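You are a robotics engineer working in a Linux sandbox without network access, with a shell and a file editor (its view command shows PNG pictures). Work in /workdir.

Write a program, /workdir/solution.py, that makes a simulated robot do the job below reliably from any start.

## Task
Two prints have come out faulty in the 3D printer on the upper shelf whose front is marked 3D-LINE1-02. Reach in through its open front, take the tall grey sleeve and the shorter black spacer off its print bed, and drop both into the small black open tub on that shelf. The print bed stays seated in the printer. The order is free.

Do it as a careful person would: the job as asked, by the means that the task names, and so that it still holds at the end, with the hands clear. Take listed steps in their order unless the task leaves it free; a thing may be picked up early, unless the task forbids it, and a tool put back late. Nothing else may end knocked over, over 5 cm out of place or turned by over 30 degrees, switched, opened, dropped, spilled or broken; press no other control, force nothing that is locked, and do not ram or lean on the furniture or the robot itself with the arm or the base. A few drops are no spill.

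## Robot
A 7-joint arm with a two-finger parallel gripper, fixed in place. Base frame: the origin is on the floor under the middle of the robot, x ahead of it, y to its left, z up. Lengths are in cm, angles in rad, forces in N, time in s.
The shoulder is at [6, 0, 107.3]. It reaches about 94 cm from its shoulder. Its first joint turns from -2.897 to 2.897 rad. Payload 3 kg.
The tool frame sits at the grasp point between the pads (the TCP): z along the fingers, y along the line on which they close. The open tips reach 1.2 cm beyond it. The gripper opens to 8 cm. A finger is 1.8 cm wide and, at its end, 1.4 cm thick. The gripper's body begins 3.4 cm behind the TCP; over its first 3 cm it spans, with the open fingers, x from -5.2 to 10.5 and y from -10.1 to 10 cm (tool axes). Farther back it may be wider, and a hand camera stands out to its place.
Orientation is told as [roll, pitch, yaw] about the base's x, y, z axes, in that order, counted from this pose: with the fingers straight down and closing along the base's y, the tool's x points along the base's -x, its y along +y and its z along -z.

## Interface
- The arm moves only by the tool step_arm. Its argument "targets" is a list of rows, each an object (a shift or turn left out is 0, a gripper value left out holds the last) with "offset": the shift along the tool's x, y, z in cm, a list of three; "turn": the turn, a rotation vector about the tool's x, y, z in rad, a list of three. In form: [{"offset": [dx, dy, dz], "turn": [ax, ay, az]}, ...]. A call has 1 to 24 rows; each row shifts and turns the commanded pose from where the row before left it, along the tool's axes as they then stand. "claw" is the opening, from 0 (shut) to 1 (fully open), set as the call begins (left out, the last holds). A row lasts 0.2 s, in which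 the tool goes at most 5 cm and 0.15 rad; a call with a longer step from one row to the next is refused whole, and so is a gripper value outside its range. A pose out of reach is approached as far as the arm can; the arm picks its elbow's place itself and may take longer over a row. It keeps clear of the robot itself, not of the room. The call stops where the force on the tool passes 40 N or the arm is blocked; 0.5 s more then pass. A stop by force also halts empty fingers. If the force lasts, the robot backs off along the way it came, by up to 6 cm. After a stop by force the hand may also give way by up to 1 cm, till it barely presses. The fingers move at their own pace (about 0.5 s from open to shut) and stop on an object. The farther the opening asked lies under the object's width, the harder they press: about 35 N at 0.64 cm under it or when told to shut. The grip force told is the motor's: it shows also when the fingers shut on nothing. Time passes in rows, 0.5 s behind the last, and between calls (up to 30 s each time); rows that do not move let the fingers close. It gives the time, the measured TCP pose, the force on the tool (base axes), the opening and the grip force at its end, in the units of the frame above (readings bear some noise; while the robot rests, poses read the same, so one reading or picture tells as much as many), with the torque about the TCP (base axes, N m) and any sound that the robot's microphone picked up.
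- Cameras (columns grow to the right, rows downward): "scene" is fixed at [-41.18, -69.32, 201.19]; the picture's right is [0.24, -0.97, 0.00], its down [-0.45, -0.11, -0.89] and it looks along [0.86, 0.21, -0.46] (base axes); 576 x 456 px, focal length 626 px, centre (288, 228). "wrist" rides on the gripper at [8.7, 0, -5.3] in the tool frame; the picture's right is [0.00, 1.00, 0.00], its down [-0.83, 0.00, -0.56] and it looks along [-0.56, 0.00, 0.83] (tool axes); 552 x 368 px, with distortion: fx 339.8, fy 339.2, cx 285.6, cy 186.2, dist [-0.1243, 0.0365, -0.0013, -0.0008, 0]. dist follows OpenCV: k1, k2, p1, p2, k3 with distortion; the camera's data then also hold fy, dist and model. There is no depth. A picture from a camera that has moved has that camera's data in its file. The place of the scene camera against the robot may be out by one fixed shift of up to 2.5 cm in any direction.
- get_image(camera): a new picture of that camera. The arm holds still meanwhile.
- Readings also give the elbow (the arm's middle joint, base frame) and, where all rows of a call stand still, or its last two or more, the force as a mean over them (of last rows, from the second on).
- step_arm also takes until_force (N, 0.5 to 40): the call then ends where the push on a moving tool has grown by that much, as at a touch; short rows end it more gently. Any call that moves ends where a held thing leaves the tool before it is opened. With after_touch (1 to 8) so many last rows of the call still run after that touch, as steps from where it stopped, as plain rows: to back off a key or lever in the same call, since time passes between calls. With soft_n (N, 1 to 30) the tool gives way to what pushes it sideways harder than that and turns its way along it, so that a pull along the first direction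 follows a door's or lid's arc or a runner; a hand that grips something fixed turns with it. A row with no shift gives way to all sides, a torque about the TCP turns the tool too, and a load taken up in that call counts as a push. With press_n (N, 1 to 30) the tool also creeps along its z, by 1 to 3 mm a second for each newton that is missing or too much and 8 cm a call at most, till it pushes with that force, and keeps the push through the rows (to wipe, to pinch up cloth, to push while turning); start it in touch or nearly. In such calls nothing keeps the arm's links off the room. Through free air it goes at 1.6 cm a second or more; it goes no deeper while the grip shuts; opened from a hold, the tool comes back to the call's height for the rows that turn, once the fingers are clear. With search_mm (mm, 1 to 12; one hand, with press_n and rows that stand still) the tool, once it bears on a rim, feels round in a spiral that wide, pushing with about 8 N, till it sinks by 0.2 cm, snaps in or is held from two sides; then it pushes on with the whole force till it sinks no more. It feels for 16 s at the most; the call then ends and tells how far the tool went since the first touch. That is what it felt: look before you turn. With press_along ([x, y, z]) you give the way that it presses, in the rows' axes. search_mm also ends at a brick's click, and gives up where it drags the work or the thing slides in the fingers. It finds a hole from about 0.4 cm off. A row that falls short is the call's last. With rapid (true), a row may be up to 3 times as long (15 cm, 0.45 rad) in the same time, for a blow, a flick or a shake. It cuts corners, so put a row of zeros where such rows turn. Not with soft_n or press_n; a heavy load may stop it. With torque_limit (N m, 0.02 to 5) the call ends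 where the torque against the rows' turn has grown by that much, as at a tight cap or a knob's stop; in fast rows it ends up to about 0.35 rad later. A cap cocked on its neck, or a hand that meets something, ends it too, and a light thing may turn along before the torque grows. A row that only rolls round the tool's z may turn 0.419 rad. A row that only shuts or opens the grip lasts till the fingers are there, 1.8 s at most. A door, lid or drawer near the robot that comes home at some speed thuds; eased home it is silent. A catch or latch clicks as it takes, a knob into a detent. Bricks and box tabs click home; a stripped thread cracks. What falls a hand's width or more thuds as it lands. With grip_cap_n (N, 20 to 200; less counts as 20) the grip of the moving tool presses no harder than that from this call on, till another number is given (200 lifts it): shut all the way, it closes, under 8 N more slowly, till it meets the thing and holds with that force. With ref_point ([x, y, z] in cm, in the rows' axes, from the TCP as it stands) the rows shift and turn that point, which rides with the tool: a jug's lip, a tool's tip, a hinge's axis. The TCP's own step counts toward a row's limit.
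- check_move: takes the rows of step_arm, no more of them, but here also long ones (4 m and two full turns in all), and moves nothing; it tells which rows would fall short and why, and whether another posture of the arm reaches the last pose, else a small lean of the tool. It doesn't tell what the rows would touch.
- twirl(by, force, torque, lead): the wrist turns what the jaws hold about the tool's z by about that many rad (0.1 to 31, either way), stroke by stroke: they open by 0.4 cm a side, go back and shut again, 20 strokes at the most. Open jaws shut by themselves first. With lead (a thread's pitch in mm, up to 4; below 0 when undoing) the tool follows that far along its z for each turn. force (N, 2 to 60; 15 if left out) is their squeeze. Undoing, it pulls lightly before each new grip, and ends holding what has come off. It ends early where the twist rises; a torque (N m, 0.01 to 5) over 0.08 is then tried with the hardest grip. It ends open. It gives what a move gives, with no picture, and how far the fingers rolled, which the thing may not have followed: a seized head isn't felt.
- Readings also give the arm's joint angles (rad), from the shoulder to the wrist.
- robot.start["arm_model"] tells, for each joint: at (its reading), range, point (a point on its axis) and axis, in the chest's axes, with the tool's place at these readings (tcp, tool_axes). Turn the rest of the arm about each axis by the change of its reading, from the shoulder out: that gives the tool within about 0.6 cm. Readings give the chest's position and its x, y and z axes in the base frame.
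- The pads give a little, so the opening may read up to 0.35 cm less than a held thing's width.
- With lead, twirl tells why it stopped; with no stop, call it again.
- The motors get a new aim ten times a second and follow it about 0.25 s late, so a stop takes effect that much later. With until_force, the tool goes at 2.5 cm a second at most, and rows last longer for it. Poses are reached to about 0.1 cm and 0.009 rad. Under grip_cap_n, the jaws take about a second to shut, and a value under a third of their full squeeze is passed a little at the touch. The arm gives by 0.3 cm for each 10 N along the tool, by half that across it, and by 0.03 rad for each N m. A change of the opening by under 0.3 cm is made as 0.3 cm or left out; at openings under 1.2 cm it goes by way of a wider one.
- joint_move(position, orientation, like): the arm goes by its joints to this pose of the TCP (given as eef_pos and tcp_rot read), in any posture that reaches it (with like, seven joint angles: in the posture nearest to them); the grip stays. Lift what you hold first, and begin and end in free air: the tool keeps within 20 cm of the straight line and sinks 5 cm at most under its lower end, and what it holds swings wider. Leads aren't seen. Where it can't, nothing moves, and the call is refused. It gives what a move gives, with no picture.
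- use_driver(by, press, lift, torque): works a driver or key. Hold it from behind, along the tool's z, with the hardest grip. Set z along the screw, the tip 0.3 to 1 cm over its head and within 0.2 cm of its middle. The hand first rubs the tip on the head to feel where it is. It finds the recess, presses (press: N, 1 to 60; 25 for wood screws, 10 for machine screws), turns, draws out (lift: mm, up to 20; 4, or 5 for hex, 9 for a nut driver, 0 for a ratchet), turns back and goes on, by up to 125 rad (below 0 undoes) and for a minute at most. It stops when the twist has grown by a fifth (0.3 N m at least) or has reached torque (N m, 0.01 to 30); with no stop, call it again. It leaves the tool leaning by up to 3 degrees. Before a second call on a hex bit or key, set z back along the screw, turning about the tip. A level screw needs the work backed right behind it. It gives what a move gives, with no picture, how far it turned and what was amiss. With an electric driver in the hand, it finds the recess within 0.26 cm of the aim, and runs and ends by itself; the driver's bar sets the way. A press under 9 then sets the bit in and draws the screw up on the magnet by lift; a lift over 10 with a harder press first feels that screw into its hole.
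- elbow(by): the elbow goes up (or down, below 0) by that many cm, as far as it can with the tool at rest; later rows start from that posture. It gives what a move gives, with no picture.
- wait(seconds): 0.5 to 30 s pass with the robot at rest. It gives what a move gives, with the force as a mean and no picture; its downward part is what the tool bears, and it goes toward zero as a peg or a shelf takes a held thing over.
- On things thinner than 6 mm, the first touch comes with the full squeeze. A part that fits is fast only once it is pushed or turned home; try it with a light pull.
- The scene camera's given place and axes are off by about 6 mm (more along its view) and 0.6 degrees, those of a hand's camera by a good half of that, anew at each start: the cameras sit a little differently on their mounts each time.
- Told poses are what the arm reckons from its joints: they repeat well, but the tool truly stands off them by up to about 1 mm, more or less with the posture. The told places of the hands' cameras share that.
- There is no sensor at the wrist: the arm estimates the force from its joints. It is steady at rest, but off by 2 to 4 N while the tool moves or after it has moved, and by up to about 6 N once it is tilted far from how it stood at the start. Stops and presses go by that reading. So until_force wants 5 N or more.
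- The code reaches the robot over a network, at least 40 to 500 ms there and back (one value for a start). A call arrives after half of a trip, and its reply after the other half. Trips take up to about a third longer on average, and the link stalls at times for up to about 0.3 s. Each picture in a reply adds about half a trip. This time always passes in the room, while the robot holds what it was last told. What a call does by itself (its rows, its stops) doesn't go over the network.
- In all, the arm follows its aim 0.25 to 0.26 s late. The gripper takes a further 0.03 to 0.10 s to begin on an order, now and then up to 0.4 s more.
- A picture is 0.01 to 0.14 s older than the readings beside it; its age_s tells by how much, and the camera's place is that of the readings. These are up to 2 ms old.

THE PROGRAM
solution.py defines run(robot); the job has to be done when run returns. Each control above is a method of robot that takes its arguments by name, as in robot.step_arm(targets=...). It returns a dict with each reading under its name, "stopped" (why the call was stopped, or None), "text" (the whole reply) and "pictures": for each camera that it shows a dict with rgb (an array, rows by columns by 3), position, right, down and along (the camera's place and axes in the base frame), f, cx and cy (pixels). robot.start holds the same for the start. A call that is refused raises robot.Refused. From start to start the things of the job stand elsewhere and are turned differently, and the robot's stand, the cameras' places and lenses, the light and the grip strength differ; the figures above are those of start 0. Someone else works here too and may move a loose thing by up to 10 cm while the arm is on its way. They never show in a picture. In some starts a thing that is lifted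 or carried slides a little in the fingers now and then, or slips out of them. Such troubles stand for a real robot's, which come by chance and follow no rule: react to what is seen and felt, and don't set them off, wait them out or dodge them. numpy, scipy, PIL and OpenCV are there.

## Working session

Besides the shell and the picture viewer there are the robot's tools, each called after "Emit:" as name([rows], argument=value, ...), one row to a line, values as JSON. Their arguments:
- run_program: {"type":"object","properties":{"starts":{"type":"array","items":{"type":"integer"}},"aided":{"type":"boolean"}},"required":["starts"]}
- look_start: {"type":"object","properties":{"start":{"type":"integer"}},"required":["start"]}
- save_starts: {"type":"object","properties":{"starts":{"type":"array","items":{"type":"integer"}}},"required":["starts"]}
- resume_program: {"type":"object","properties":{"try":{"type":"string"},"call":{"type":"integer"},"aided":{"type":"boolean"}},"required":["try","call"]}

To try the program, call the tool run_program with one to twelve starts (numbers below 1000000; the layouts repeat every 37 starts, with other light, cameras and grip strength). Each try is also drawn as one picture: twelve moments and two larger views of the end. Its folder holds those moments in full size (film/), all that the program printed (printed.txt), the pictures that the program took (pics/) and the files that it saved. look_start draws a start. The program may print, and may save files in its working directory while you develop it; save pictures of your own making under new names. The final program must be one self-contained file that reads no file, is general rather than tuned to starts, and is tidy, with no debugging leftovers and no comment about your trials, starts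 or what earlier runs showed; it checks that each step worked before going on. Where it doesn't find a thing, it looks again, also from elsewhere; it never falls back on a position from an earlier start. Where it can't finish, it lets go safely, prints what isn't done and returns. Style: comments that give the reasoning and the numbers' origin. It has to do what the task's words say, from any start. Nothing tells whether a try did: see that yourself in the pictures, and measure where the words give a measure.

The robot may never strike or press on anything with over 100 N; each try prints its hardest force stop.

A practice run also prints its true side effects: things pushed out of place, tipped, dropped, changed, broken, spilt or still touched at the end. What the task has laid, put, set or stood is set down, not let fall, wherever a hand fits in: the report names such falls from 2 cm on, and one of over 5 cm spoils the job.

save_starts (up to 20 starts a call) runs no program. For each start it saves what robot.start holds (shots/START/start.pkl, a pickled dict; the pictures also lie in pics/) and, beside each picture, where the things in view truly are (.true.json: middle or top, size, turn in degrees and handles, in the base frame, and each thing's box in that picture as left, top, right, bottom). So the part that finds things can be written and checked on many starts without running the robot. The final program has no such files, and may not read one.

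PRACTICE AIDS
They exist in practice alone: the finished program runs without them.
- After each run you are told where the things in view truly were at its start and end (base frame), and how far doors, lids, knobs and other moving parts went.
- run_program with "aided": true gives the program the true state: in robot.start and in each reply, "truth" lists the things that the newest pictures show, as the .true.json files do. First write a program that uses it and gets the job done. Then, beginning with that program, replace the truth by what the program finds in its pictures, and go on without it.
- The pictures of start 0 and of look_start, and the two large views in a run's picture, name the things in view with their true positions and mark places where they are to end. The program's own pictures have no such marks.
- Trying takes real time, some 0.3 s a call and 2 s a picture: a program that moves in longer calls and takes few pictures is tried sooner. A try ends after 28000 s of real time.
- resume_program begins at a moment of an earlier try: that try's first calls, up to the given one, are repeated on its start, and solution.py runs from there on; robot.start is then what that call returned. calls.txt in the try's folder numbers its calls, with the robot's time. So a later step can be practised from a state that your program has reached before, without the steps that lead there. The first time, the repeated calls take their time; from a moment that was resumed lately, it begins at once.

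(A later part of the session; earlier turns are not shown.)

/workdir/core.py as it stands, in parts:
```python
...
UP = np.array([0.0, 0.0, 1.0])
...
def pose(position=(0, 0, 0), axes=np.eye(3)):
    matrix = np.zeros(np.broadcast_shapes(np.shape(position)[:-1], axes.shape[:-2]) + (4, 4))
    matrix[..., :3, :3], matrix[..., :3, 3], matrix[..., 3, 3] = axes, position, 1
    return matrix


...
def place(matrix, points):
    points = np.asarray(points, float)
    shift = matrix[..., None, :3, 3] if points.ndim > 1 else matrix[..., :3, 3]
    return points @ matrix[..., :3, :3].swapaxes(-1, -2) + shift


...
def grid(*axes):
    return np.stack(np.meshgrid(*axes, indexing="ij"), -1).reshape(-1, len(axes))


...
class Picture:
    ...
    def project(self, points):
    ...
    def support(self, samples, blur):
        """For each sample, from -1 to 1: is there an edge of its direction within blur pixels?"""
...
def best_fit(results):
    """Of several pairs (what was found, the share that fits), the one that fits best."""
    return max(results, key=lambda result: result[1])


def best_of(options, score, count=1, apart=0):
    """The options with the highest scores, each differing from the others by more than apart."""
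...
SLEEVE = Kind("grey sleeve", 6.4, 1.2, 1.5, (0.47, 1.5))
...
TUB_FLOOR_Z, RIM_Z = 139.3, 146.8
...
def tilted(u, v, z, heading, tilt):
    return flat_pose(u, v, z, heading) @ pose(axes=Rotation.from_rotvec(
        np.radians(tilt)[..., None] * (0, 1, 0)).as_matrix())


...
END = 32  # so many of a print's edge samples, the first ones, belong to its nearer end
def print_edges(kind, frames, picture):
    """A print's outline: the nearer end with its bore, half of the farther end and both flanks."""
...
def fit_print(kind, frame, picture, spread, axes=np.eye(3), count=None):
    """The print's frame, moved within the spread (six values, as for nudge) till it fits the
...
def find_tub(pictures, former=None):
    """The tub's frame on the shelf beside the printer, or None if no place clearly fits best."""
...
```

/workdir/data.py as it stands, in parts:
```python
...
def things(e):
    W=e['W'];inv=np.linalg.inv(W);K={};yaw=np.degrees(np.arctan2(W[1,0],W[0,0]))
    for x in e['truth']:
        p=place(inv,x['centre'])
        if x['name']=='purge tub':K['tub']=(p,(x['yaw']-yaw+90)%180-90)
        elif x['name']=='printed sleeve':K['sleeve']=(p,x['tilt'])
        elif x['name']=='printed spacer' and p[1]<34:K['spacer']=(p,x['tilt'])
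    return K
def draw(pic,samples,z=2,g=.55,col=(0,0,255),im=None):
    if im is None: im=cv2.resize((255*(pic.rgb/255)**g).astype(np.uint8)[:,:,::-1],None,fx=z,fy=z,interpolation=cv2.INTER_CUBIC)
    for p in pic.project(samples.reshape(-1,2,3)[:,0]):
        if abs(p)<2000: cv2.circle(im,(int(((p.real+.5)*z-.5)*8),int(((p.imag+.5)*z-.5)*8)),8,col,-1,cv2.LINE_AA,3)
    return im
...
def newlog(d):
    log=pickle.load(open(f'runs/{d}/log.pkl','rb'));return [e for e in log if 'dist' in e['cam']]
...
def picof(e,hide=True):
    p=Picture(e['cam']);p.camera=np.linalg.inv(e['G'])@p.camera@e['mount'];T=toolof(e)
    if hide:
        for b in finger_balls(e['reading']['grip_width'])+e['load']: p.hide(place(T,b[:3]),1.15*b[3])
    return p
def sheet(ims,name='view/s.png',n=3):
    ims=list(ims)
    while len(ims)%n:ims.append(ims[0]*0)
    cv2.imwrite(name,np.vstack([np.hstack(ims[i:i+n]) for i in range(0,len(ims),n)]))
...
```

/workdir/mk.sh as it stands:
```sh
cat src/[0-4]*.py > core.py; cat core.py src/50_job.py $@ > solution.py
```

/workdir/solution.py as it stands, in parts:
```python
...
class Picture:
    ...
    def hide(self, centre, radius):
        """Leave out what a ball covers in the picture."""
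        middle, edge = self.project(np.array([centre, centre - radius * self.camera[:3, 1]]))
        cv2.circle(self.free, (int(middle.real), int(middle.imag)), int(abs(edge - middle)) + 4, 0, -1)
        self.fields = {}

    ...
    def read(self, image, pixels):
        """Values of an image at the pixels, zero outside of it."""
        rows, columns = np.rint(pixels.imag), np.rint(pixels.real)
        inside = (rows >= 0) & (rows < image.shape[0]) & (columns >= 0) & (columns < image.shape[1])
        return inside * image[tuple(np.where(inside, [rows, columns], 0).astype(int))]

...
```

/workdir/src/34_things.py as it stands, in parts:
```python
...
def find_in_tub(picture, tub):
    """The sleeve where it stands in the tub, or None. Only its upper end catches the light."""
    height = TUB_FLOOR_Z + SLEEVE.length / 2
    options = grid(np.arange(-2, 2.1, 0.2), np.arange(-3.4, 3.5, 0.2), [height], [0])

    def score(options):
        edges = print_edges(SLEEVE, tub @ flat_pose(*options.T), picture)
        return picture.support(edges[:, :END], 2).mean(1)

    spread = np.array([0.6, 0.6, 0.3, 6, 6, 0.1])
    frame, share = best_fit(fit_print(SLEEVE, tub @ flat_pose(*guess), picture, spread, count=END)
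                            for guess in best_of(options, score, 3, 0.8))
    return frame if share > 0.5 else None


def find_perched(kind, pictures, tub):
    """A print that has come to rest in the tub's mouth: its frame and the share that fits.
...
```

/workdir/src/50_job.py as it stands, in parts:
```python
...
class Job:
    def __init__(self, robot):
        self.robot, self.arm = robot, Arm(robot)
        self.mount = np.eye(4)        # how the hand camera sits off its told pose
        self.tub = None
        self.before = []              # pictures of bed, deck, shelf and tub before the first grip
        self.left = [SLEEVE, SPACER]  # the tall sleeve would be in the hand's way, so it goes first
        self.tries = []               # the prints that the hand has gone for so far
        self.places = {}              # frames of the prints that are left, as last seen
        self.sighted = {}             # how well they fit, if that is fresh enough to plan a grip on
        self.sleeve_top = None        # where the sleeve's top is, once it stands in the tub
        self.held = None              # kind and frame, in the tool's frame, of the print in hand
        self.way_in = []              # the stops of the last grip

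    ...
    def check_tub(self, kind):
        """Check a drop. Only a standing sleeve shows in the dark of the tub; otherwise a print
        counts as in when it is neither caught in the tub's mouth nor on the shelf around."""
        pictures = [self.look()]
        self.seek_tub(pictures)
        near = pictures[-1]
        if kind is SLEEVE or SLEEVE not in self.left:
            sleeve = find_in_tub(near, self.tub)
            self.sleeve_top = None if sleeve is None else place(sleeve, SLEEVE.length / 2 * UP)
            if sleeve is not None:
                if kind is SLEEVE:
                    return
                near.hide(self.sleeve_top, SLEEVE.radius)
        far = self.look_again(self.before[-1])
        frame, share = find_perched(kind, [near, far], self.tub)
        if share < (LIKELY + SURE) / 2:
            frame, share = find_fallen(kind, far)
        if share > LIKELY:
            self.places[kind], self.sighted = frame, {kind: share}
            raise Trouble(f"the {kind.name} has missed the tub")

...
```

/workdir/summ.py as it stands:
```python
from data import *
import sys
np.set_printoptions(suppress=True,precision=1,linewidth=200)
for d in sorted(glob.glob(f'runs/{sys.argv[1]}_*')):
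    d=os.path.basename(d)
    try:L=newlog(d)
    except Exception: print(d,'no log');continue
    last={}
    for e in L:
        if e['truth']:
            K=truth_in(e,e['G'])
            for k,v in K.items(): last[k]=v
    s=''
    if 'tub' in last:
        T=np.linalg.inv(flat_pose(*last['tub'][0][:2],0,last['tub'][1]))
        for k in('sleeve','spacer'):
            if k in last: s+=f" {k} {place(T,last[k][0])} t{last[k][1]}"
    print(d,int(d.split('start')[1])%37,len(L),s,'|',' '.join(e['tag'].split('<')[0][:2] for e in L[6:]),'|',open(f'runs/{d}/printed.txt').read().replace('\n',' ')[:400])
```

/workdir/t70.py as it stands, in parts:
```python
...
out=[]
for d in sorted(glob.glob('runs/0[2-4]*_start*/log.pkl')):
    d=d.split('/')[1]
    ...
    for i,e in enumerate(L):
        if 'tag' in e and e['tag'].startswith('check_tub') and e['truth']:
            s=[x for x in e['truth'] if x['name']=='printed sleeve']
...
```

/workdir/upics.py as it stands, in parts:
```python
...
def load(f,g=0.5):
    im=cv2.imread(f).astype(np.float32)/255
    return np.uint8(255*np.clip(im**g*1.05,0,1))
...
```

```bash
cd /workdir && cat > t71.py <<'E'
from data import *
import sys,time
np.set_printoptions(suppress=True,precision=1,linewidth=200)
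def cases():
    out=[]
    for d in sorted(glob.glob('runs/0[2-4]*_start*/log.pkl')):
        d=d.split('/')[1]
        try: L=newlog(d)
        except Exception: continue
        for i,e in enumerate(L):
            if 'tag' in e and e['tag'].startswith('check_tub') and e['truth']:
                s=[x for x in e['truth'] if x['name']=='printed sleeve']
                if s: out.append((d,i,e,s[0]))
                break
    return out
if not os.path.exists('intub.pkl'):
    C=[]
    for d,i,e,s in cases():
        p=picof(e); tub=find_tub([p],e['tub'])
        if tub is None: print('no tub',d); continue
        C.append((d,e,s,tub))
    pickle.dump(C,open('intub.pkl','wb'))
C=pickle.load(open('intub.pkl','rb'))
def find2(picture,tub):
    def frames(options):
        x,y,heading,tilt=options.T
        lean=np.radians(tilt)
        top=TUB_FLOOR_Z+SLEEVE.length*np.cos(lean)+SLEEVE.foot_radius*np.sin(lean)
        return tilted(x,y,top,heading,tilt)@pose(-SLEEVE.length/2*UP)
    def score(options):
        return picture.support(print_edges(SLEEVE,tub@frames(options),picture)[:,:END],2).mean(1)
    res=[]
    for headings,tilt in (([0],0),(np.arange(0,360,20),40)):
        options=grid(np.arange(-2,2.1,0.2),np.arange(-3.4,3.5,0.2),headings,[tilt])
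        foot=place(frames(options),-SLEEVE.length/2*UP)[:,:2]
        options=options[(np.abs(foot)<(2.1,3.5)).all(1)]
        spread=np.array([0.6,0.6,0.3,6,6,0.1])
        res.append(best_fit(fit_print(SLEEVE,tub@frames(guess[None])[0],picture,spread,count=END) for guess in best_of(options,score,3,(0.8,0.8,45,0))))
    return res
ims=[]
for d,e,s,tub in sorted(C,key=lambda c:c[2]['tilt']):
    p=picof(e);t=time.time();res=find2(p,tub)
    c=place(np.linalg.inv(e['G']),s['centre'])
    print(d,s['tilt'],place(np.linalg.inv(tub),c),' | '.join(f"{sh:.2f} err {np.linalg.norm(f[:3,3]-c):.1f} top {place(np.linalg.inv(tub)@f,3.2*UP)}" for f,sh in res),f'{time.time()-t:.1f}')
    if 3<s['tilt']<85:
        im=draw(p,print_edges(SLEEVE,res[1][0],p),z=2,g=.4);q=p.project(place(tub,(0,0,145)));x,y=int(q.real*2),int(q.imag*2)
        im=np.pad(im,((200,200),(200,200),(0,0)))[y:y+400,x:x+400].copy();cv2.putText(im,d,(5,20),0,0.6,(0,255,255),2);ims.append(im)
sheet(ims,n=4)
E
OMP_NUM_THREADS=1 python t71.py
```

```text
no tub 025_start43
021_start40 0 [ -0.8  -1.3 142.5] 0.94 err 0.1 top [ -0.7  -1.3 145.7] | 0.56 err 2.0 top [ -0.9  -1.3 145.2] 0.2
021_start43 0 [  1.1  -1.1 142.5] 1.00 err 0.1 top [  1.   -1.1 145.7] | 0.60 err 2.0 top [  1.   -1.1 145.2] 0.3
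021_start44 0 [  0.5  -1.6 142.5] 1.00 err 0.0 top [  0.6  -1.6 145.7] | 0.62 err 1.8 top [  0.6  -1.9 145.2] 0.2
021_start48 0 [  0.8  -2.4 142.5] 1.00 err 0.1 top [  0.9  -2.4 145.7] | 0.62 err 1.8 top [  0.8  -2.6 145.2] 0.3
021_start50 0 [ -0.2  -1.5 142.5] 1.00 err 0.1 top [ -0.1  -1.5 145.7] | 0.62 err 2.1 top [ -0.2  -1.4 145.2] 0.2
025_start85 0 [  1.   -2.3 142.5] 1.00 err 0.1 top [  0.8  -2.4 145.7] | 0.56 err 1.9 top [  0.8  -2.6 145.3] 0.3
025_start86 0 [  0.4  -2.  142.5] 1.00 err 0.2 top [  0.3  -1.8 145.8] | 0.58 err 1.7 top [  0.   -2.1 145.3] 0.3
025_start89 0 [ -0.1  -1.1 142.5] 1.00 err 0.1 top [ -0.1  -1.  145.7] | 0.56 err 1.7 top [ -0.   -1.4 145.3] 0.3
025_start90 0 [  0.7   1.6 142.5] 0.97 err 0.2 top [  0.7   1.5 145.7] | 0.66 err 2.2 top [  0.6   1.5 145.3] 0.3
027_start100 0 [ -0.1  -1.1 142.5] 1.00 err 0.1 top [ -0.1  -1.1 145.7] | 0.56 err 1.8 top [ -0.1  -1.4 145.2] 0.2
027_start101 0 [  0.9  -0.9 142.5] 1.00 err 0.1 top [  0.9  -0.9 145.7] | 0.81 err 1.9 top [  1.   -1.  145.3] 0.3
027_start102 0 [  1.   -2.3 142.5] 1.00 err 0.1 top [  0.9  -2.2 145.7] | 0.59 err 2.2 top [  0.8  -2.2 145.2] 0.2
027_start103 0 [  0.9  -1.8 142.5] 1.00 err 0.2 top [  0.9  -1.7 145.7] | 0.84 err 2.2 top [  0.8  -1.6 145.2] 0.3
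027_start105 0 [  0.2   2.  142.5] 0.97 err 0.1 top [  0.3   1.9 145.7] | 0.69 err 2.1 top [  0.1   2.  145.2] 0.2
027_start107 0 [  0.5  -0.3 142.5] 0.97 err 0.1 top [  0.5  -0.2 145.8] | 0.41 err 1.8 top [  0.6  -0.5 145.3] 0.2
027_start108 0 [  0.6  -1.9 142.5] 1.00 err 0.3 top [  0.3  -1.9 145.8] | 0.53 err 1.8 top [  0.3  -2.  145.3] 0.2
027_start109 0 [  0.5  -1.5 142.5] 1.00 err 0.1 top [  0.5  -1.4 145.7] | 0.59 err 2.0 top [  0.4  -1.7 145.2] 0.3
027_start111 0 [ -0.1   0.8 142.5] 1.00 err 0.1 top [ -0.    0.8 145.7] | 0.91 err 2.2 top [ -0.2   0.6 145.2] 0.3
028_start111 0 [ -0.8  -1.  142.5] 1.00 err 0.1 top [ -0.9  -1.  145.7] | 0.51 err 1.6 top [ -1.   -1.4 145.3] 0.2
028_start116 0 [  0.8  -1.5 142.5] 1.00 err 0.1 top [  0.7  -1.4 145.7] | 0.44 err 1.9 top [  0.7  -1.7 145.2] 0.2
028_start122 0 [  0.8  -1.1 142.5] 1.00 err 0.1 top [  0.8  -1.2 145.7] | 0.59 err 2.1 top [  0.7  -1.  145.1] 0.3
028_start133 0 [  0.8  -1.2 142.5] 1.00 err 0.2 top [  0.7  -1.3 145.7] | 0.59 err 1.8 top [  0.6  -1.6 145.3] 0.3
028_start141 0 [ -0.1  -1.  142.5] 1.00 err 0.2 top [  0.1  -1.  145.8] | 0.44 err 1.9 top [  0.2  -1.2 145.2] 0.2
028_start145 0 [  0.2  -0.7 142.5] 1.00 err 0.1 top [  0.3  -0.7 145.8] | 0.56 err 1.7 top [  0.1  -1.  145.3] 0.3
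028_start148 0 [  0.7  -1.2 142.5] 1.00 err 0.1 top [  0.6  -1.2 145.7] | 0.53 err 1.8 top [  0.5  -1.5 145.2] 0.3
028_start153 0 [  0.5  -1.1 142.5] 1.00 err 0.1 top [  0.4  -1.1 145.7] | 0.53 err 1.8 top [  0.4  -1.4 145.2] 0.2
028_start170 0 [  0.7  -0.7 142.5] 1.00 err 0.1 top [  0.6  -0.7 145.6] | 0.72 err 2.2 top [  0.4  -0.7 145.2] 0.2
028_start185 0 [  0.3  -0.7 142.5] 1.00 err 0.2 top [  0.3  -0.7 145.7] | 0.53 err 1.6 top [  0.1  -1.  145.3] 0.3
029_start113 0 [ -0.9  -1.5 142.5] 1.00 err 0.0 top [ -0.9  -1.5 145.7] | 0.54 err 2.0 top [ -0.8  -1.5 145.3] 0.3
029_start114 0 [  1.   -1.4 142.5] 1.00 err 0.1 top [  1.   -1.4 145.6] | 0.47 err 1.9 top [  1.   -1.5 145.3] 0.2
029_start118 0 [  0.7  -1.4 142.5] 1.00 err 0.2 top [  0.7  -1.6 145.7] | 0.57 err 2.0 top [  0.6  -1.6 145.2] 0.2
040_start123 0 [  0.9  -1.7 142.5] 1.00 err 0.1 top [  0.8  -1.7 145.7] | 0.62 err 2.0 top [  0.7  -1.7 145.3] 0.3
040_start128 0 [  1.   -2.4 142.5] 1.00 err 0.2 top [  0.9  -2.3 145.6] | 0.91 err 2.2 top [  0.8  -2.2 145.3] 0.3
040_start130 0 [  0.3  -2.1 142.5] 1.00 err 0.1 top [  0.3  -2.2 145.7] | 0.69 err 2.1 top [  0.   -2.1 145.1] 0.2
040_start132 0 [  0.3   1.3 142.5] 1.00 err 0.1 top [  0.3   1.4 145.7] | 0.59 err 2.1 top [  0.2   1.4 145.2] 0.3
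040_start134 0 [ -0.9  -2.4 142.5] 1.00 err 0.1 top [ -0.8  -2.3 145.7] | 0.69 err 2.1 top [ -0.7  -2.4 145.2] 0.2
025_start41 37 [ -0.6  -1.2 142.7] 0.57 err 2.2 top [ -0.6  -3.4 145.8] | 0.82 err 0.3 top [ -0.6  -3.2 145.3] 0.3
027_start104 38 [  1.    1.4 142.7] 0.65 err 2.1 top [  1.6   3.3 145.7] | 0.64 err 0.4 top [  1.6   3.1 145.2] 0.4
040_start126 39 [  0.9   1.2 142.7] 0.59 err 2.3 top [  1.7   3.3 145.7] | 0.56 err 1.1 top [  1.6   3.2 145.2] 0.4
028_start115 41 [  0.6  -1.  142.7] 0.53 err 2.4 top [  0.4  -3.4 145.7] | 0.64 err 0.2 top [  0.4  -3.2 145.2] 0.4
025_start88 42 [  0.9   1.3 142.7] 0.60 err 2.2 top [  1.5   3.4 145.6] | 0.59 err 0.3 top [  1.5   3.2 145.2] 0.4
029_start117 42 [  0.9   1.2 142.7] 0.59 err 2.2 top [  1.1   3.4 145.7] | 0.59 err 0.9 top [  1.    3.2 145.1] 0.4
040_start124 43 [  0.3   1.3 142.7] 0.33 err 0.9 top [  0.5   2.1 145.7] | 0.36 err 1.2 top [  0.4   2.2 145.1] 0.4
025_start76 44 [  1.4   1.2 142.6] 0.50 err 2.3 top [  1.4   3.5 145.7] | 0.41 err 1.8 top [  1.4   3.4 145.3] 0.4
040_start135 44 [ -0.6   1.2 142.6] 0.55 err 2.1 top [ -1.3   3.2 145.7] | 0.59 err 1.1 top [ -0.7   2.3 145.2] 0.4
029_start112 46 [  0.9  -1.1 142.6] 0.37 err 2.5 top [  1.7  -3.4 145.7] | 0.45 err 0.5 top [  1.7  -3.2 145.2] 0.4
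021_start42 90 [ -7.5  15.9 140.1] 0.28 err 16.1 top [  2.1   3.1 145.7] | 0.25 err 17.5 top [  2.2   3.3 145.2] 0.4
021_start38 93 [ -1.2   0.2 140.7] 0.28 err 3.2 top [  0.8   2.  145.7] | 0.38 err 2.3 top [  0.6   2.8 145.1] 0.4
021_start39 93 [ -0.7  -0.5 140.6] 0.35 err 4.4 top [ -1.8   3.3 145.7] | 0.27 err 3.9 top [ -2.    3.4 145.2] 0.4
021_start41 93 [  5.8 -19.6 146.1] 0.25 err 17.0 top [  1.8  -3.5 145.7] | 0.16 err 23.1 top [  2.1   3.3 145.2] 0.3
021_start47 93 [ -1.3 -18.  146.1] 0.26 err 15.0 top [ -2.2  -3.5 145.7] | 0.24 err 15.6 top [  2.   -3.5 145.2] 0.4
021_start49 93 [  7.  -11.9 146.1] 0.22 err 10.6 top [  1.7  -3.6 145.7] | 0.25 err 15.7 top [  1.8   2.4 145.1] 0.4
025_start47 93 [  0.6   0.5 140.6] 0.25 err 3.8 top [ -1.5   3.  145.7] | 0.45 err 2.8 top [  0.5  -2.9 145.1] 0.4
025_start51 93 [  1.    0.5 140.7] 0.24 err 4.3 top [ -2.   -1.9 145.7] | 0.32 err 2.0 top [  0.   -1.6 145.1] 0.4
025_start91 93 [  1.2  -0.4 140.6] 0.29 err 3.5 top [  1.4  -3.3 145.7] | 0.25 err 2.5 top [  1.   -3.6 145.2] 0.3
025_start92 93 [ -0.5  -0.4 140.6] 0.16 err 4.1 top [  1.9   2.3 145.7] | 0.22 err 3.0 top [  1.9   2.  145.2] 0.3
027_start106 93 [ -1.    0.2 140.6] 0.25 err 2.1 top [ -2.    0.  145.7] | 0.32 err 2.1 top [ -1.5  -1.7 145.1] 0.2
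027_start110 93 [ -0.5  -0.6 140.7] 0.27 err 4.9 top [  1.6   3.5 145.7] | 0.26 err 2.1 top [  0.2  -2.1 145.2] 0.3
028_start127 93 [  0.9  -0.6 140.7] 0.34 err 2.8 top [  1.6   1.4 145.7] | 0.37 err 2.4 top [  1.4   1.6 145.2] 0.2
029_start119 93 [  0.2  -0.5 140.7] 0.24 err 4.7 top [  1.8   3.6 145.7] | 0.33 err 2.0 top [  1.5   1.4 145.2] 0.2
029_start121 93 [ -0.2   0.3 140.7] 0.31 err 2.6 top [  0.5   1.9 145.7] | 0.30 err 2.0 top [  0.6   2.4 145.1] 0.3
039_start120 93 [  0.    0.6 140.7] 0.24 err 2.8 top [  1.7  -0.5 145.7] | 0.29 err 2.5 top [  1.7  -2.2 145.2] 0.4
040_start125 93 [ -0.6  -0.2 140.7] 0.33 err 2.0 top [ -0.8  -1.  145.7] | 0.38 err 2.6 top [ -0.1  -1.3 145.1] 0.2
040_start129 93 [ -1.    0.3 140.7] 0.19 err 3.2 top [ -2.   -2.1 145.7] | 0.22 err 2.1 top [ -2.   -1.  145.2] 0.3
040_start131 93 [ -0.    0.5 140.7] 0.31 err 4.8 top [ -2.1  -3.3 145.7] | 0.23 err 3.2 top [  2.   -3.2 145.2] 0.2
```

View /workdir/view/s.png

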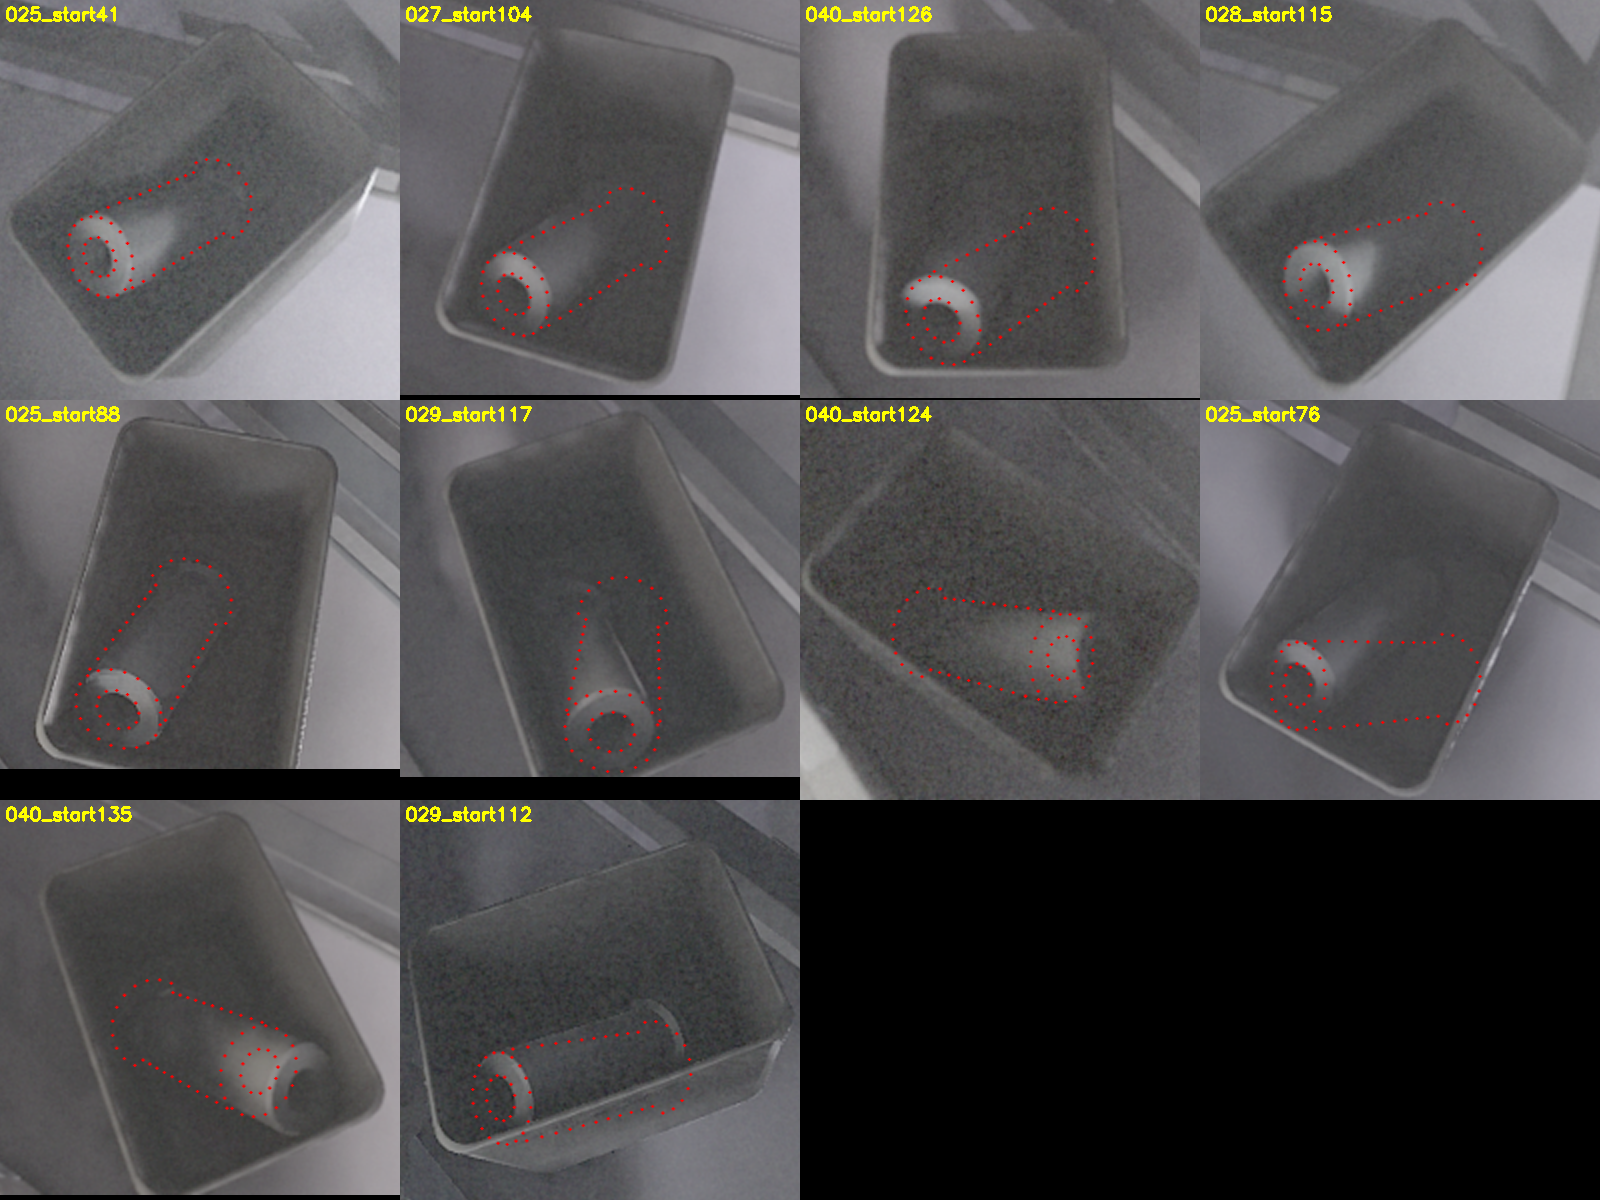

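```bash
cd /workdir && python - <<'E'
p='src/34_things.py'; s=open(p).read()
old='''    """The sleeve where it stands in the tub, or None. Only its upper end catches the light."""
'''
new='''    """The top of the sleeve that stands or leans in the tub, and the share of it that fits.

    Deeper parts catch no light. A lean lowers the top by only 0.5 cm, so one height does for both.
    """
'''
assert old in s; s=s.replace(old,new)
old="    return frame if share > 0.5 else None\n\n\ndef find_perched"
new="    return place(frame, SLEEVE.length / 2 * UP), share\n\n\ndef find_perched"
assert old in s; s=s.replace(old,new); open(p,'w').write(s)
p='src/50_job.py'; s=open(p).read()
old='''            sleeve = find_in_tub(near, self.tub)
            self.sleeve_top = None if sleeve is None else place(sleeve, SLEEVE.length / 2 * UP)
            if sleeve is not None:
                if kind is SLEEVE:
                    return
                near.hide(self.sleeve_top, SLEEVE.radius)
'''
new='''            top, share = find_in_tub(near, self.tub)
            # If it leans, the wall may shade all but a third of its top: no proof, but worth avoiding.
            self.sleeve_top = top if share > 0.3 else None
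            if share > 0.5:
                if kind is SLEEVE:
                    return
                near.hide(top, SLEEVE.radius)
'''
assert old in s; s=s.replace(old,new)
old="# where the sleeve's top is, once it stands in the tub"
new="# where the sleeve's top is, once it is upright in the tub"
s=s.replace(old,"# where the sleeve's top is, if it stands or leans in the tub")
open(p,'w').write(s)
E
grep -n "find_in_tub" *.py | grep -v "^solution\|^core" | head; sh mk.sh; python names.py solution.py | grep -v "unused local"; awk 'length>108 {print FILENAME": "FNR": "length}' solution.py; sh mk.sh devlog.py; grep -n "def explain" -A3 data.py | head -2; sed -n 1,40p t61.py
```

```text
t17.py:12:            F=find_in_tub(p,tub);f,sh=DBG[0];sl=K.get('sleeve');inn=sl is not None and sl[0][2]<146 and sl[0][1]<-30
t23.py:6:e=log[8];p=picof(e);tub=log[12]['tub'];sl=find_in_tub(p,tub);top=place(sl,3.2*UP);print(top,tub[:3,3],place(np.linalg.inv(tub),top))
t60.py:13:            sl=find_in_tub(picof(c),tub);sl2=find_in_tub(picof(e),tub)
t63.py:9:    sl=find_in_tub(p,tub);s=f'{d} {i} {kind.name[:4]} sleeve {sl is not None}'
t69.py:9:    sl=find_in_tub(p,tub);s=f'{d} {i} {kind.name[:4]} sl {int(sl is not None)}'
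unused globals ['run']
71:def explain(arm,post):
72-    """which ball / box / joint limits the slack"""
"""dry: where the sleeve is let go in each layout, and the spacer's margins for scattered sleeves"""
from dry import *
import copy
def take(job,r,kind,u,v):
    arm=job.arm;job.places[kind]=resting(kind,u,v,0,0);job.avoid(kind)
    g=S.plan_grip(arm,kind,job.places[kind]);job.sight=lambda k,t:job.places[k];r.width=2*kind.radius-.1
    job.pick(kind,g);job.carry();job.avoid()
def rel(job,kind,occ):
    arm=job.arm;outward=job.tub[:3,3]-place(np.linalg.inv(arm.printer),SHOULDER)
    job.sleeve_top=occ[0] if occ else None;st=S.plan_release(arm,kind,job.held[1],job.tub,job.taken())
    return st,np.linalg.inv(job.tub)@st[2]@job.held[1],np.sign(job.tub[:3,1]@outward)
def one(lay):
    job,r=begin(lay);arm=job.arm;rnd=np.random.default_rng(lay)
    job.places={S.SPACER:resting(SPACER,-5,7.6,0,0)}
    s=f'{lay:2d} tub {job.tub[:2,3].round(1)}'
    try:
        take(job,r,S.SLEEVE,-4.5,-1.4);st,P,e=rel(job,S.SLEEVE,[]);foot=place(P,(0,0,-3.2))
        s+=f' sleeve foot {(foot*(e,e,1)).round(1)} lean {np.degrees(np.arccos(P[2,2])):.0f} care {arm.care} |'
        arm.go(st,room=.8);arm.follow(st[1:]);r.width=0;job.let_go();arm.follow(st[1::-1]);arm.set_jaws(8);job.left=[S.SPACER]
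        job.look_from(*S.BED_VIEWS[0]);take(job,r,S.SPACER,-5,7.6)
    except S.Trouble as t: return s+f' FAIL {t}'
    for k in range(int(sys.argv[1])):
        top=np.r_[np.clip(foot[:2]+rnd.normal(0,.7,2),(-1.35,-2.7),(1.35,2.7)),145.7]
        try:
            st,P,e=rel(job,S.SPACER,[place(job.tub,top)]);f=place(P,(0,0,-2))
            s+=f' [s{np.linalg.norm(f[:2]-top[:2])-2.45:.2f} w{(np.array([2.9,4.3])-1.25-abs(f[:2])).min():.2f} z{f[2]-145.7:.2f} l{np.degrees(np.arccos(P[2,2])):.0f} c{arm.care}]'
        except S.Trouble as t: s+=f' [FAIL {top[:2]*e}]'
    return s
if __name__=='__main__':
    lays=[int(x) for x in sys.argv[2].split(',')] if len(sys.argv)>2 else range(37)
    for o in Pool(2).imap(one,lays):print(o,flush=True)
```

Emit:
run_program(starts=[201], aided=true)

```text
start 201: the program ran to its end; ended at 178 s after 64 calls; force stops 0; side effects: none; picture: runs/043_start201/film.png
truly, at the start (base frame, cm): printed sleeve middle [33.2, -54.4, 151.7], turned -135.0 degrees; purge tub middle [2.3, -75.0, 142.8], turned -78.0 degrees; printed spacer middle [39.2, -47.7, 150.5], turned -135.0 degrees
truly, at the end (base frame, cm): printed sleeve middle [4.0, -73.6, 142.6], turned 152.0 degrees; purge tub middle [3.1, -74.5, 142.8], turned -82.0 degrees; printed spacer middle [0.5, -76.1, 143.3], turned 170.0 degrees; upper right printer start key middle [11.7, -59.0, 141.7], slid to -0.0 (shut 0.0, open 0.2); upper right printer bed-down key middle [8.3, -62.4, 141.7], slid to -0.0 (shut 0.0, open 0.2); upper right printer top lid middle [36.6, -55.8, 175.2], turned to -0.0 degrees (shut 0.0, open 100.0); print bed middle [37.4, -56.6, 148.1], turned -135.0 degrees; upper right printer middle [37.4, -56.6, 157.2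], turned -135.0 degrees; upper right printer bed lift middle [40.0, -59.2, 146.6], slid to -0.0 (shut -0.2, open 16.9)
truly, parts that move: upper right printer print head slides from -211 (shut) to 211 (open) mm: -205 at the start, -205 to -205 on the way, -205 at the end; upper right printer start key slides from 0 (shut) to 2 (open) mm: -0 at the start, -0 to -0 on the way, -0 at the end; upper right printer top lid turns from 0 (shut) to 100 (open) degrees: -0 at the start, -0 to -0 on the way, -0 at the end; upper right printer bed lift slides from -2 (shut) to 169 (open) mm: -0 at the start, -0 to -0 on the way, -0 at the end; upper right printer bed-down key slides from 0 (shut) to 2 (open) mm: -0 at the start, -0 to -0 on the way, -0 at the end; upper right printer power switch turns from -11 (shut) to 11 (open) degrees: 11 at the start, 11 to 11 on the way, 11 at the end
Trying again: the black spacer is no longer where it was.
```

```bash
cd /workdir && python summ.py 043 && sed -e 's/top=np.r_\[np.clip.*/top=np.r_[np.array([(1.5,-3.3),(-1.5,-3.3),(0,-1.0),(0,-3.3)][k])*e0,145.7]/' -e 's/foot=place(P,(0,0,-3.2))/foot=place(P,(0,0,-3.2));e0=e/' -e "s/s+=f' sleeve foot.*//" t61.py > t72.py && time OMP_NUM_THREADS=1 python t72.py 3
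```

```text
043_start201 16 21  sleeve [ -0.8   1.  142.6] t45 spacer [  1.2  -2.8 143.3] t21 | si si si ai ch lo lo si lo si si si ai ch lo | Trying again: the black spacer is no longer where it was. 
 0 tub [ -7.7 -39.5] [s1.26 w1.03 z2.09 l5 c1.0] [s1.28 w0.86 z2.94 l9 c1.0] [s-0.40 w0.41 z2.62 l6 c1.0]
 1 tub [ -7.8 -37.3] [s2.70 w1.40 z0.19 l5 c1.0] [s2.89 w1.32 z0.02 l5 c1.0] [s0.83 w0.80 z0.13 l5 c1.0]
 2 tub [ -8.5 -38.7] [s2.92 w1.15 z0.76 l3 c1.0] [s3.02 w1.16 z0.97 l4 c1.0] [s0.84 w0.81 z0.92 l3 c1.0]
 3 tub [-16.4 -35.8] [s3.14 w1.13 z0.54 l8 c1.0] [s2.97 w1.25 z0.40 l5 c1.0] [s0.86 w0.80 z0.84 l5 c1.0]
 4 tub [-16.  -38.9] [s2.12 w1.34 z0.57 l8 c1.0] [s2.16 w1.27 z0.12 l7 c1.0] [s0.84 w0.84 z1.66 l2 c1.0]
 5 tub [ -7.5 -38.9] [s1.11 w1.19 z0.96 l3 c1.0] [s1.43 w1.19 z0.81 l3 c1.0] [s0.85 w0.80 z3.14 l14 c1.0]
 6 tub [ -9.5 -36.5] [s3.07 w1.13 z0.57 l4 c1.0] [s2.82 w1.35 z0.74 l5 c1.0] [s0.84 w0.85 z1.14 l2 c1.0]
 7 tub [-14.3 -38.4] [s2.73 w1.09 z0.14 l7 c1.0] [s2.54 w1.40 z0.73 l3 c1.0] [s0.89 w0.78 z0.16 l6 c1.0]
 8 tub [-12.7 -38.5] [s2.87 w1.12 z-0.11 l3 c1.0] [s2.88 w1.31 z-0.15 l3 c1.0] [s0.80 w0.87 z-0.03 l3 c1.0]
 9 tub [-12.7 -36.6] [s3.18 w1.10 z-0.17 l1 c1.0] [s2.79 w1.23 z0.11 l3 c1.0] [s0.81 w0.85 z0.09 l5 c1.0]
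10 tub [-12.7 -38. ] [s2.99 w1.18 z0.80 l4 c1.0] [s3.13 w1.10 z1.00 l2 c1.0] [s0.81 w0.85 z1.26 l2 c1.0]
11 tub [-13.6 -39.4] [s2.96 w1.24 z0.89 l9 c1.0] [s2.83 w1.23 z0.40 l8 c1.0] [s0.88 w0.78 z1.14 l7 c1.0]
12 tub [-10.6 -35.9] [s3.12 w1.11 z-0.19 l2 c1.0] [s2.81 w1.34 z-0.19 l2 c1.0] [s0.85 w0.84 z0.13 l2 c1.0]
13 tub [ -9.4 -35.6] [s3.09 w1.10 z-0.13 l3 c1.0] [s2.68 w1.23 z-0.08 l3 c1.0] [s0.80 w0.83 z0.27 l3 c1.0]
14 tub [ -9.1 -37.8] [s2.78 w1.41 z1.01 l2 c1.0] [s2.36 w1.59 z0.78 l5 c1.0] [s0.75 w0.87 z1.86 l2 c1.0]
15 tub [ -8.8 -37.6] [s2.21 w1.63 z0.43 l8 c1.0] [s2.44 w1.52 z0.98 l2 c1.0] [s0.76 w0.87 z1.56 l5 c1.0]
16 tub [-11.8 -37.8] [s2.33 w1.10 z0.12 l4 c1.0] [s2.81 w1.12 z0.11 l6 c1.0] [s0.88 w0.82 z1.01 l2 c1.0]
17 tub [-12.3 -37.9] [s3.14 w1.10 z-0.16 l1 c1.0] [s2.92 w1.13 z-0.17 l1 c1.0] [s0.86 w0.82 z0.03 l2 c1.0]
18 tub [-14.8 -36.9] [s3.12 w1.14 z0.32 l6 c1.0] [s2.90 w1.30 z0.27 l9 c1.0] [s0.83 w0.83 z0.53 l5 c1.0]
19 tub [ -9.7 -36.3] [s3.00 w1.12 z0.48 l5 c1.0] [s2.72 w1.07 z0.44 l3 c1.0] [s0.84 w0.85 z0.69 l2 c1.0]
20 tub [-15.4 -37.5] [s2.99 w1.22 z0.50 l6 c1.0] [s3.12 w1.12 z0.44 l5 c1.0] [s0.84 w0.84 z0.67 l6 c1.0]
21 tub [-12.6 -38. ] [s2.79 w1.20 z0.08 l2 c1.0] [s3.06 w1.17 z0.06 l3 c1.0] [s0.83 w0.86 z-0.21 l1 c1.0]
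22 tub [ -6.8 -38.7] [s1.08 w1.10 z1.31 l5 c1.0] [s1.38 w1.60 z1.32 l18 c1.0] [s1.15 w0.49 z3.56 l23 c0.4]
23 tub [-11.8 -35.4] [s2.92 w1.20 z0.87 l2 c1.0] [s2.98 w1.17 z0.46 l4 c1.0] [s0.83 w0.83 z0.93 l3 c1.0]
24 tub [-11.5 -36.3] [s3.01 w1.12 z0.44 l7 c1.0] [s3.09 w1.12 z0.53 l4 c1.0] [s0.81 w0.81 z0.48 l4 c1.0]
25 tub [-15.3 -38.4] [s2.57 w1.32 z0.64 l10 c1.0] [s2.39 w1.57 z0.39 l9 c1.0] [s0.78 w0.86 z1.51 l7 c1.0]
26 tub [ -8.3 -36.8] [s3.09 w1.17 z1.05 l2 c1.0] [s2.38 w1.59 z1.27 l2 c1.0] [s0.84 w0.85 z1.48 l3 c1.0]
27 tub [-12.7 -38.8] [s1.85 w1.58 z0.51 l8 c1.0] [s1.39 w1.62 z0.17 l6 c1.0] [s0.87 w0.74 z1.57 l16 c1.0]
28 tub [-13.5 -39.5] [s3.00 w1.07 z0.27 l8 c1.0] [s2.14 w1.15 z0.23 l8 c1.0] [s0.80 w0.80 z0.41 l4 c1.0]
29 tub [-15.2 -36.5] [s3.11 w1.10 z-0.18 l2 c1.0] [s3.01 w1.22 z-0.19 l0 c1.0] [s0.86 w0.82 z-0.02 l2 c1.0]
30 tub [-12.5 -38.1] [s2.36 w1.62 z0.79 l6 c1.0] [s2.53 w1.56 z0.72 l6 c1.0] [s0.79 w0.87 z0.67 l6 c1.0]
31 tub [-16.4 -38.8] [s2.74 w1.31 z0.13 l5 c1.0] [s3.09 w1.17 z0.04 l4 c1.0] [s0.86 w0.84 z0.37 l2 c1.0]
32 tub [ -9.7 -39.1] [s2.90 w1.30 z0.64 l4 c1.0] [s2.85 w1.20 z1.08 l4 c1.0] [s0.84 w0.82 z0.59 l4 c1.0]
33 tub [-12.5 -36.6] [s2.90 w1.31 z0.73 l8 c1.0] [s2.28 w1.59 z0.45 l7 c1.0] [s0.83 w0.75 z1.06 l6 c1.0]
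34 tub [-10.7 -38.6] [s2.48 w1.14 z1.17 l5 c1.0] [s2.05 w1.19 z0.87 l6 c1.0] [s0.82 w0.86 z1.36 l3 c1.0]
35 tub [-14.3 -38.9] [s2.83 w1.07 z-0.03 l4 c1.0] [s2.51 w1.26 z-0.12 l3 c1.0] [s0.84 w0.85 z0.75 l5 c1.0]
36 tub [ -8.9 -38.1] [s2.70 w1.07 z-0.14 l3 c1.0] [s2.00 w1.44 z0.13 l6 c1.0] [s0.87 w0.82 z0.41 l5 c1.0]
real	6m33.773s
user	12m1.293s
sys	0m36.458s
```

```bash
cd /workdir && sh mk.sh && python -m py_compile solution.py && cp solution.py solution_v2.py; md5sum solution.py
```

```text
58e7075d3017150a8f3272a19611538e  solution.py
```

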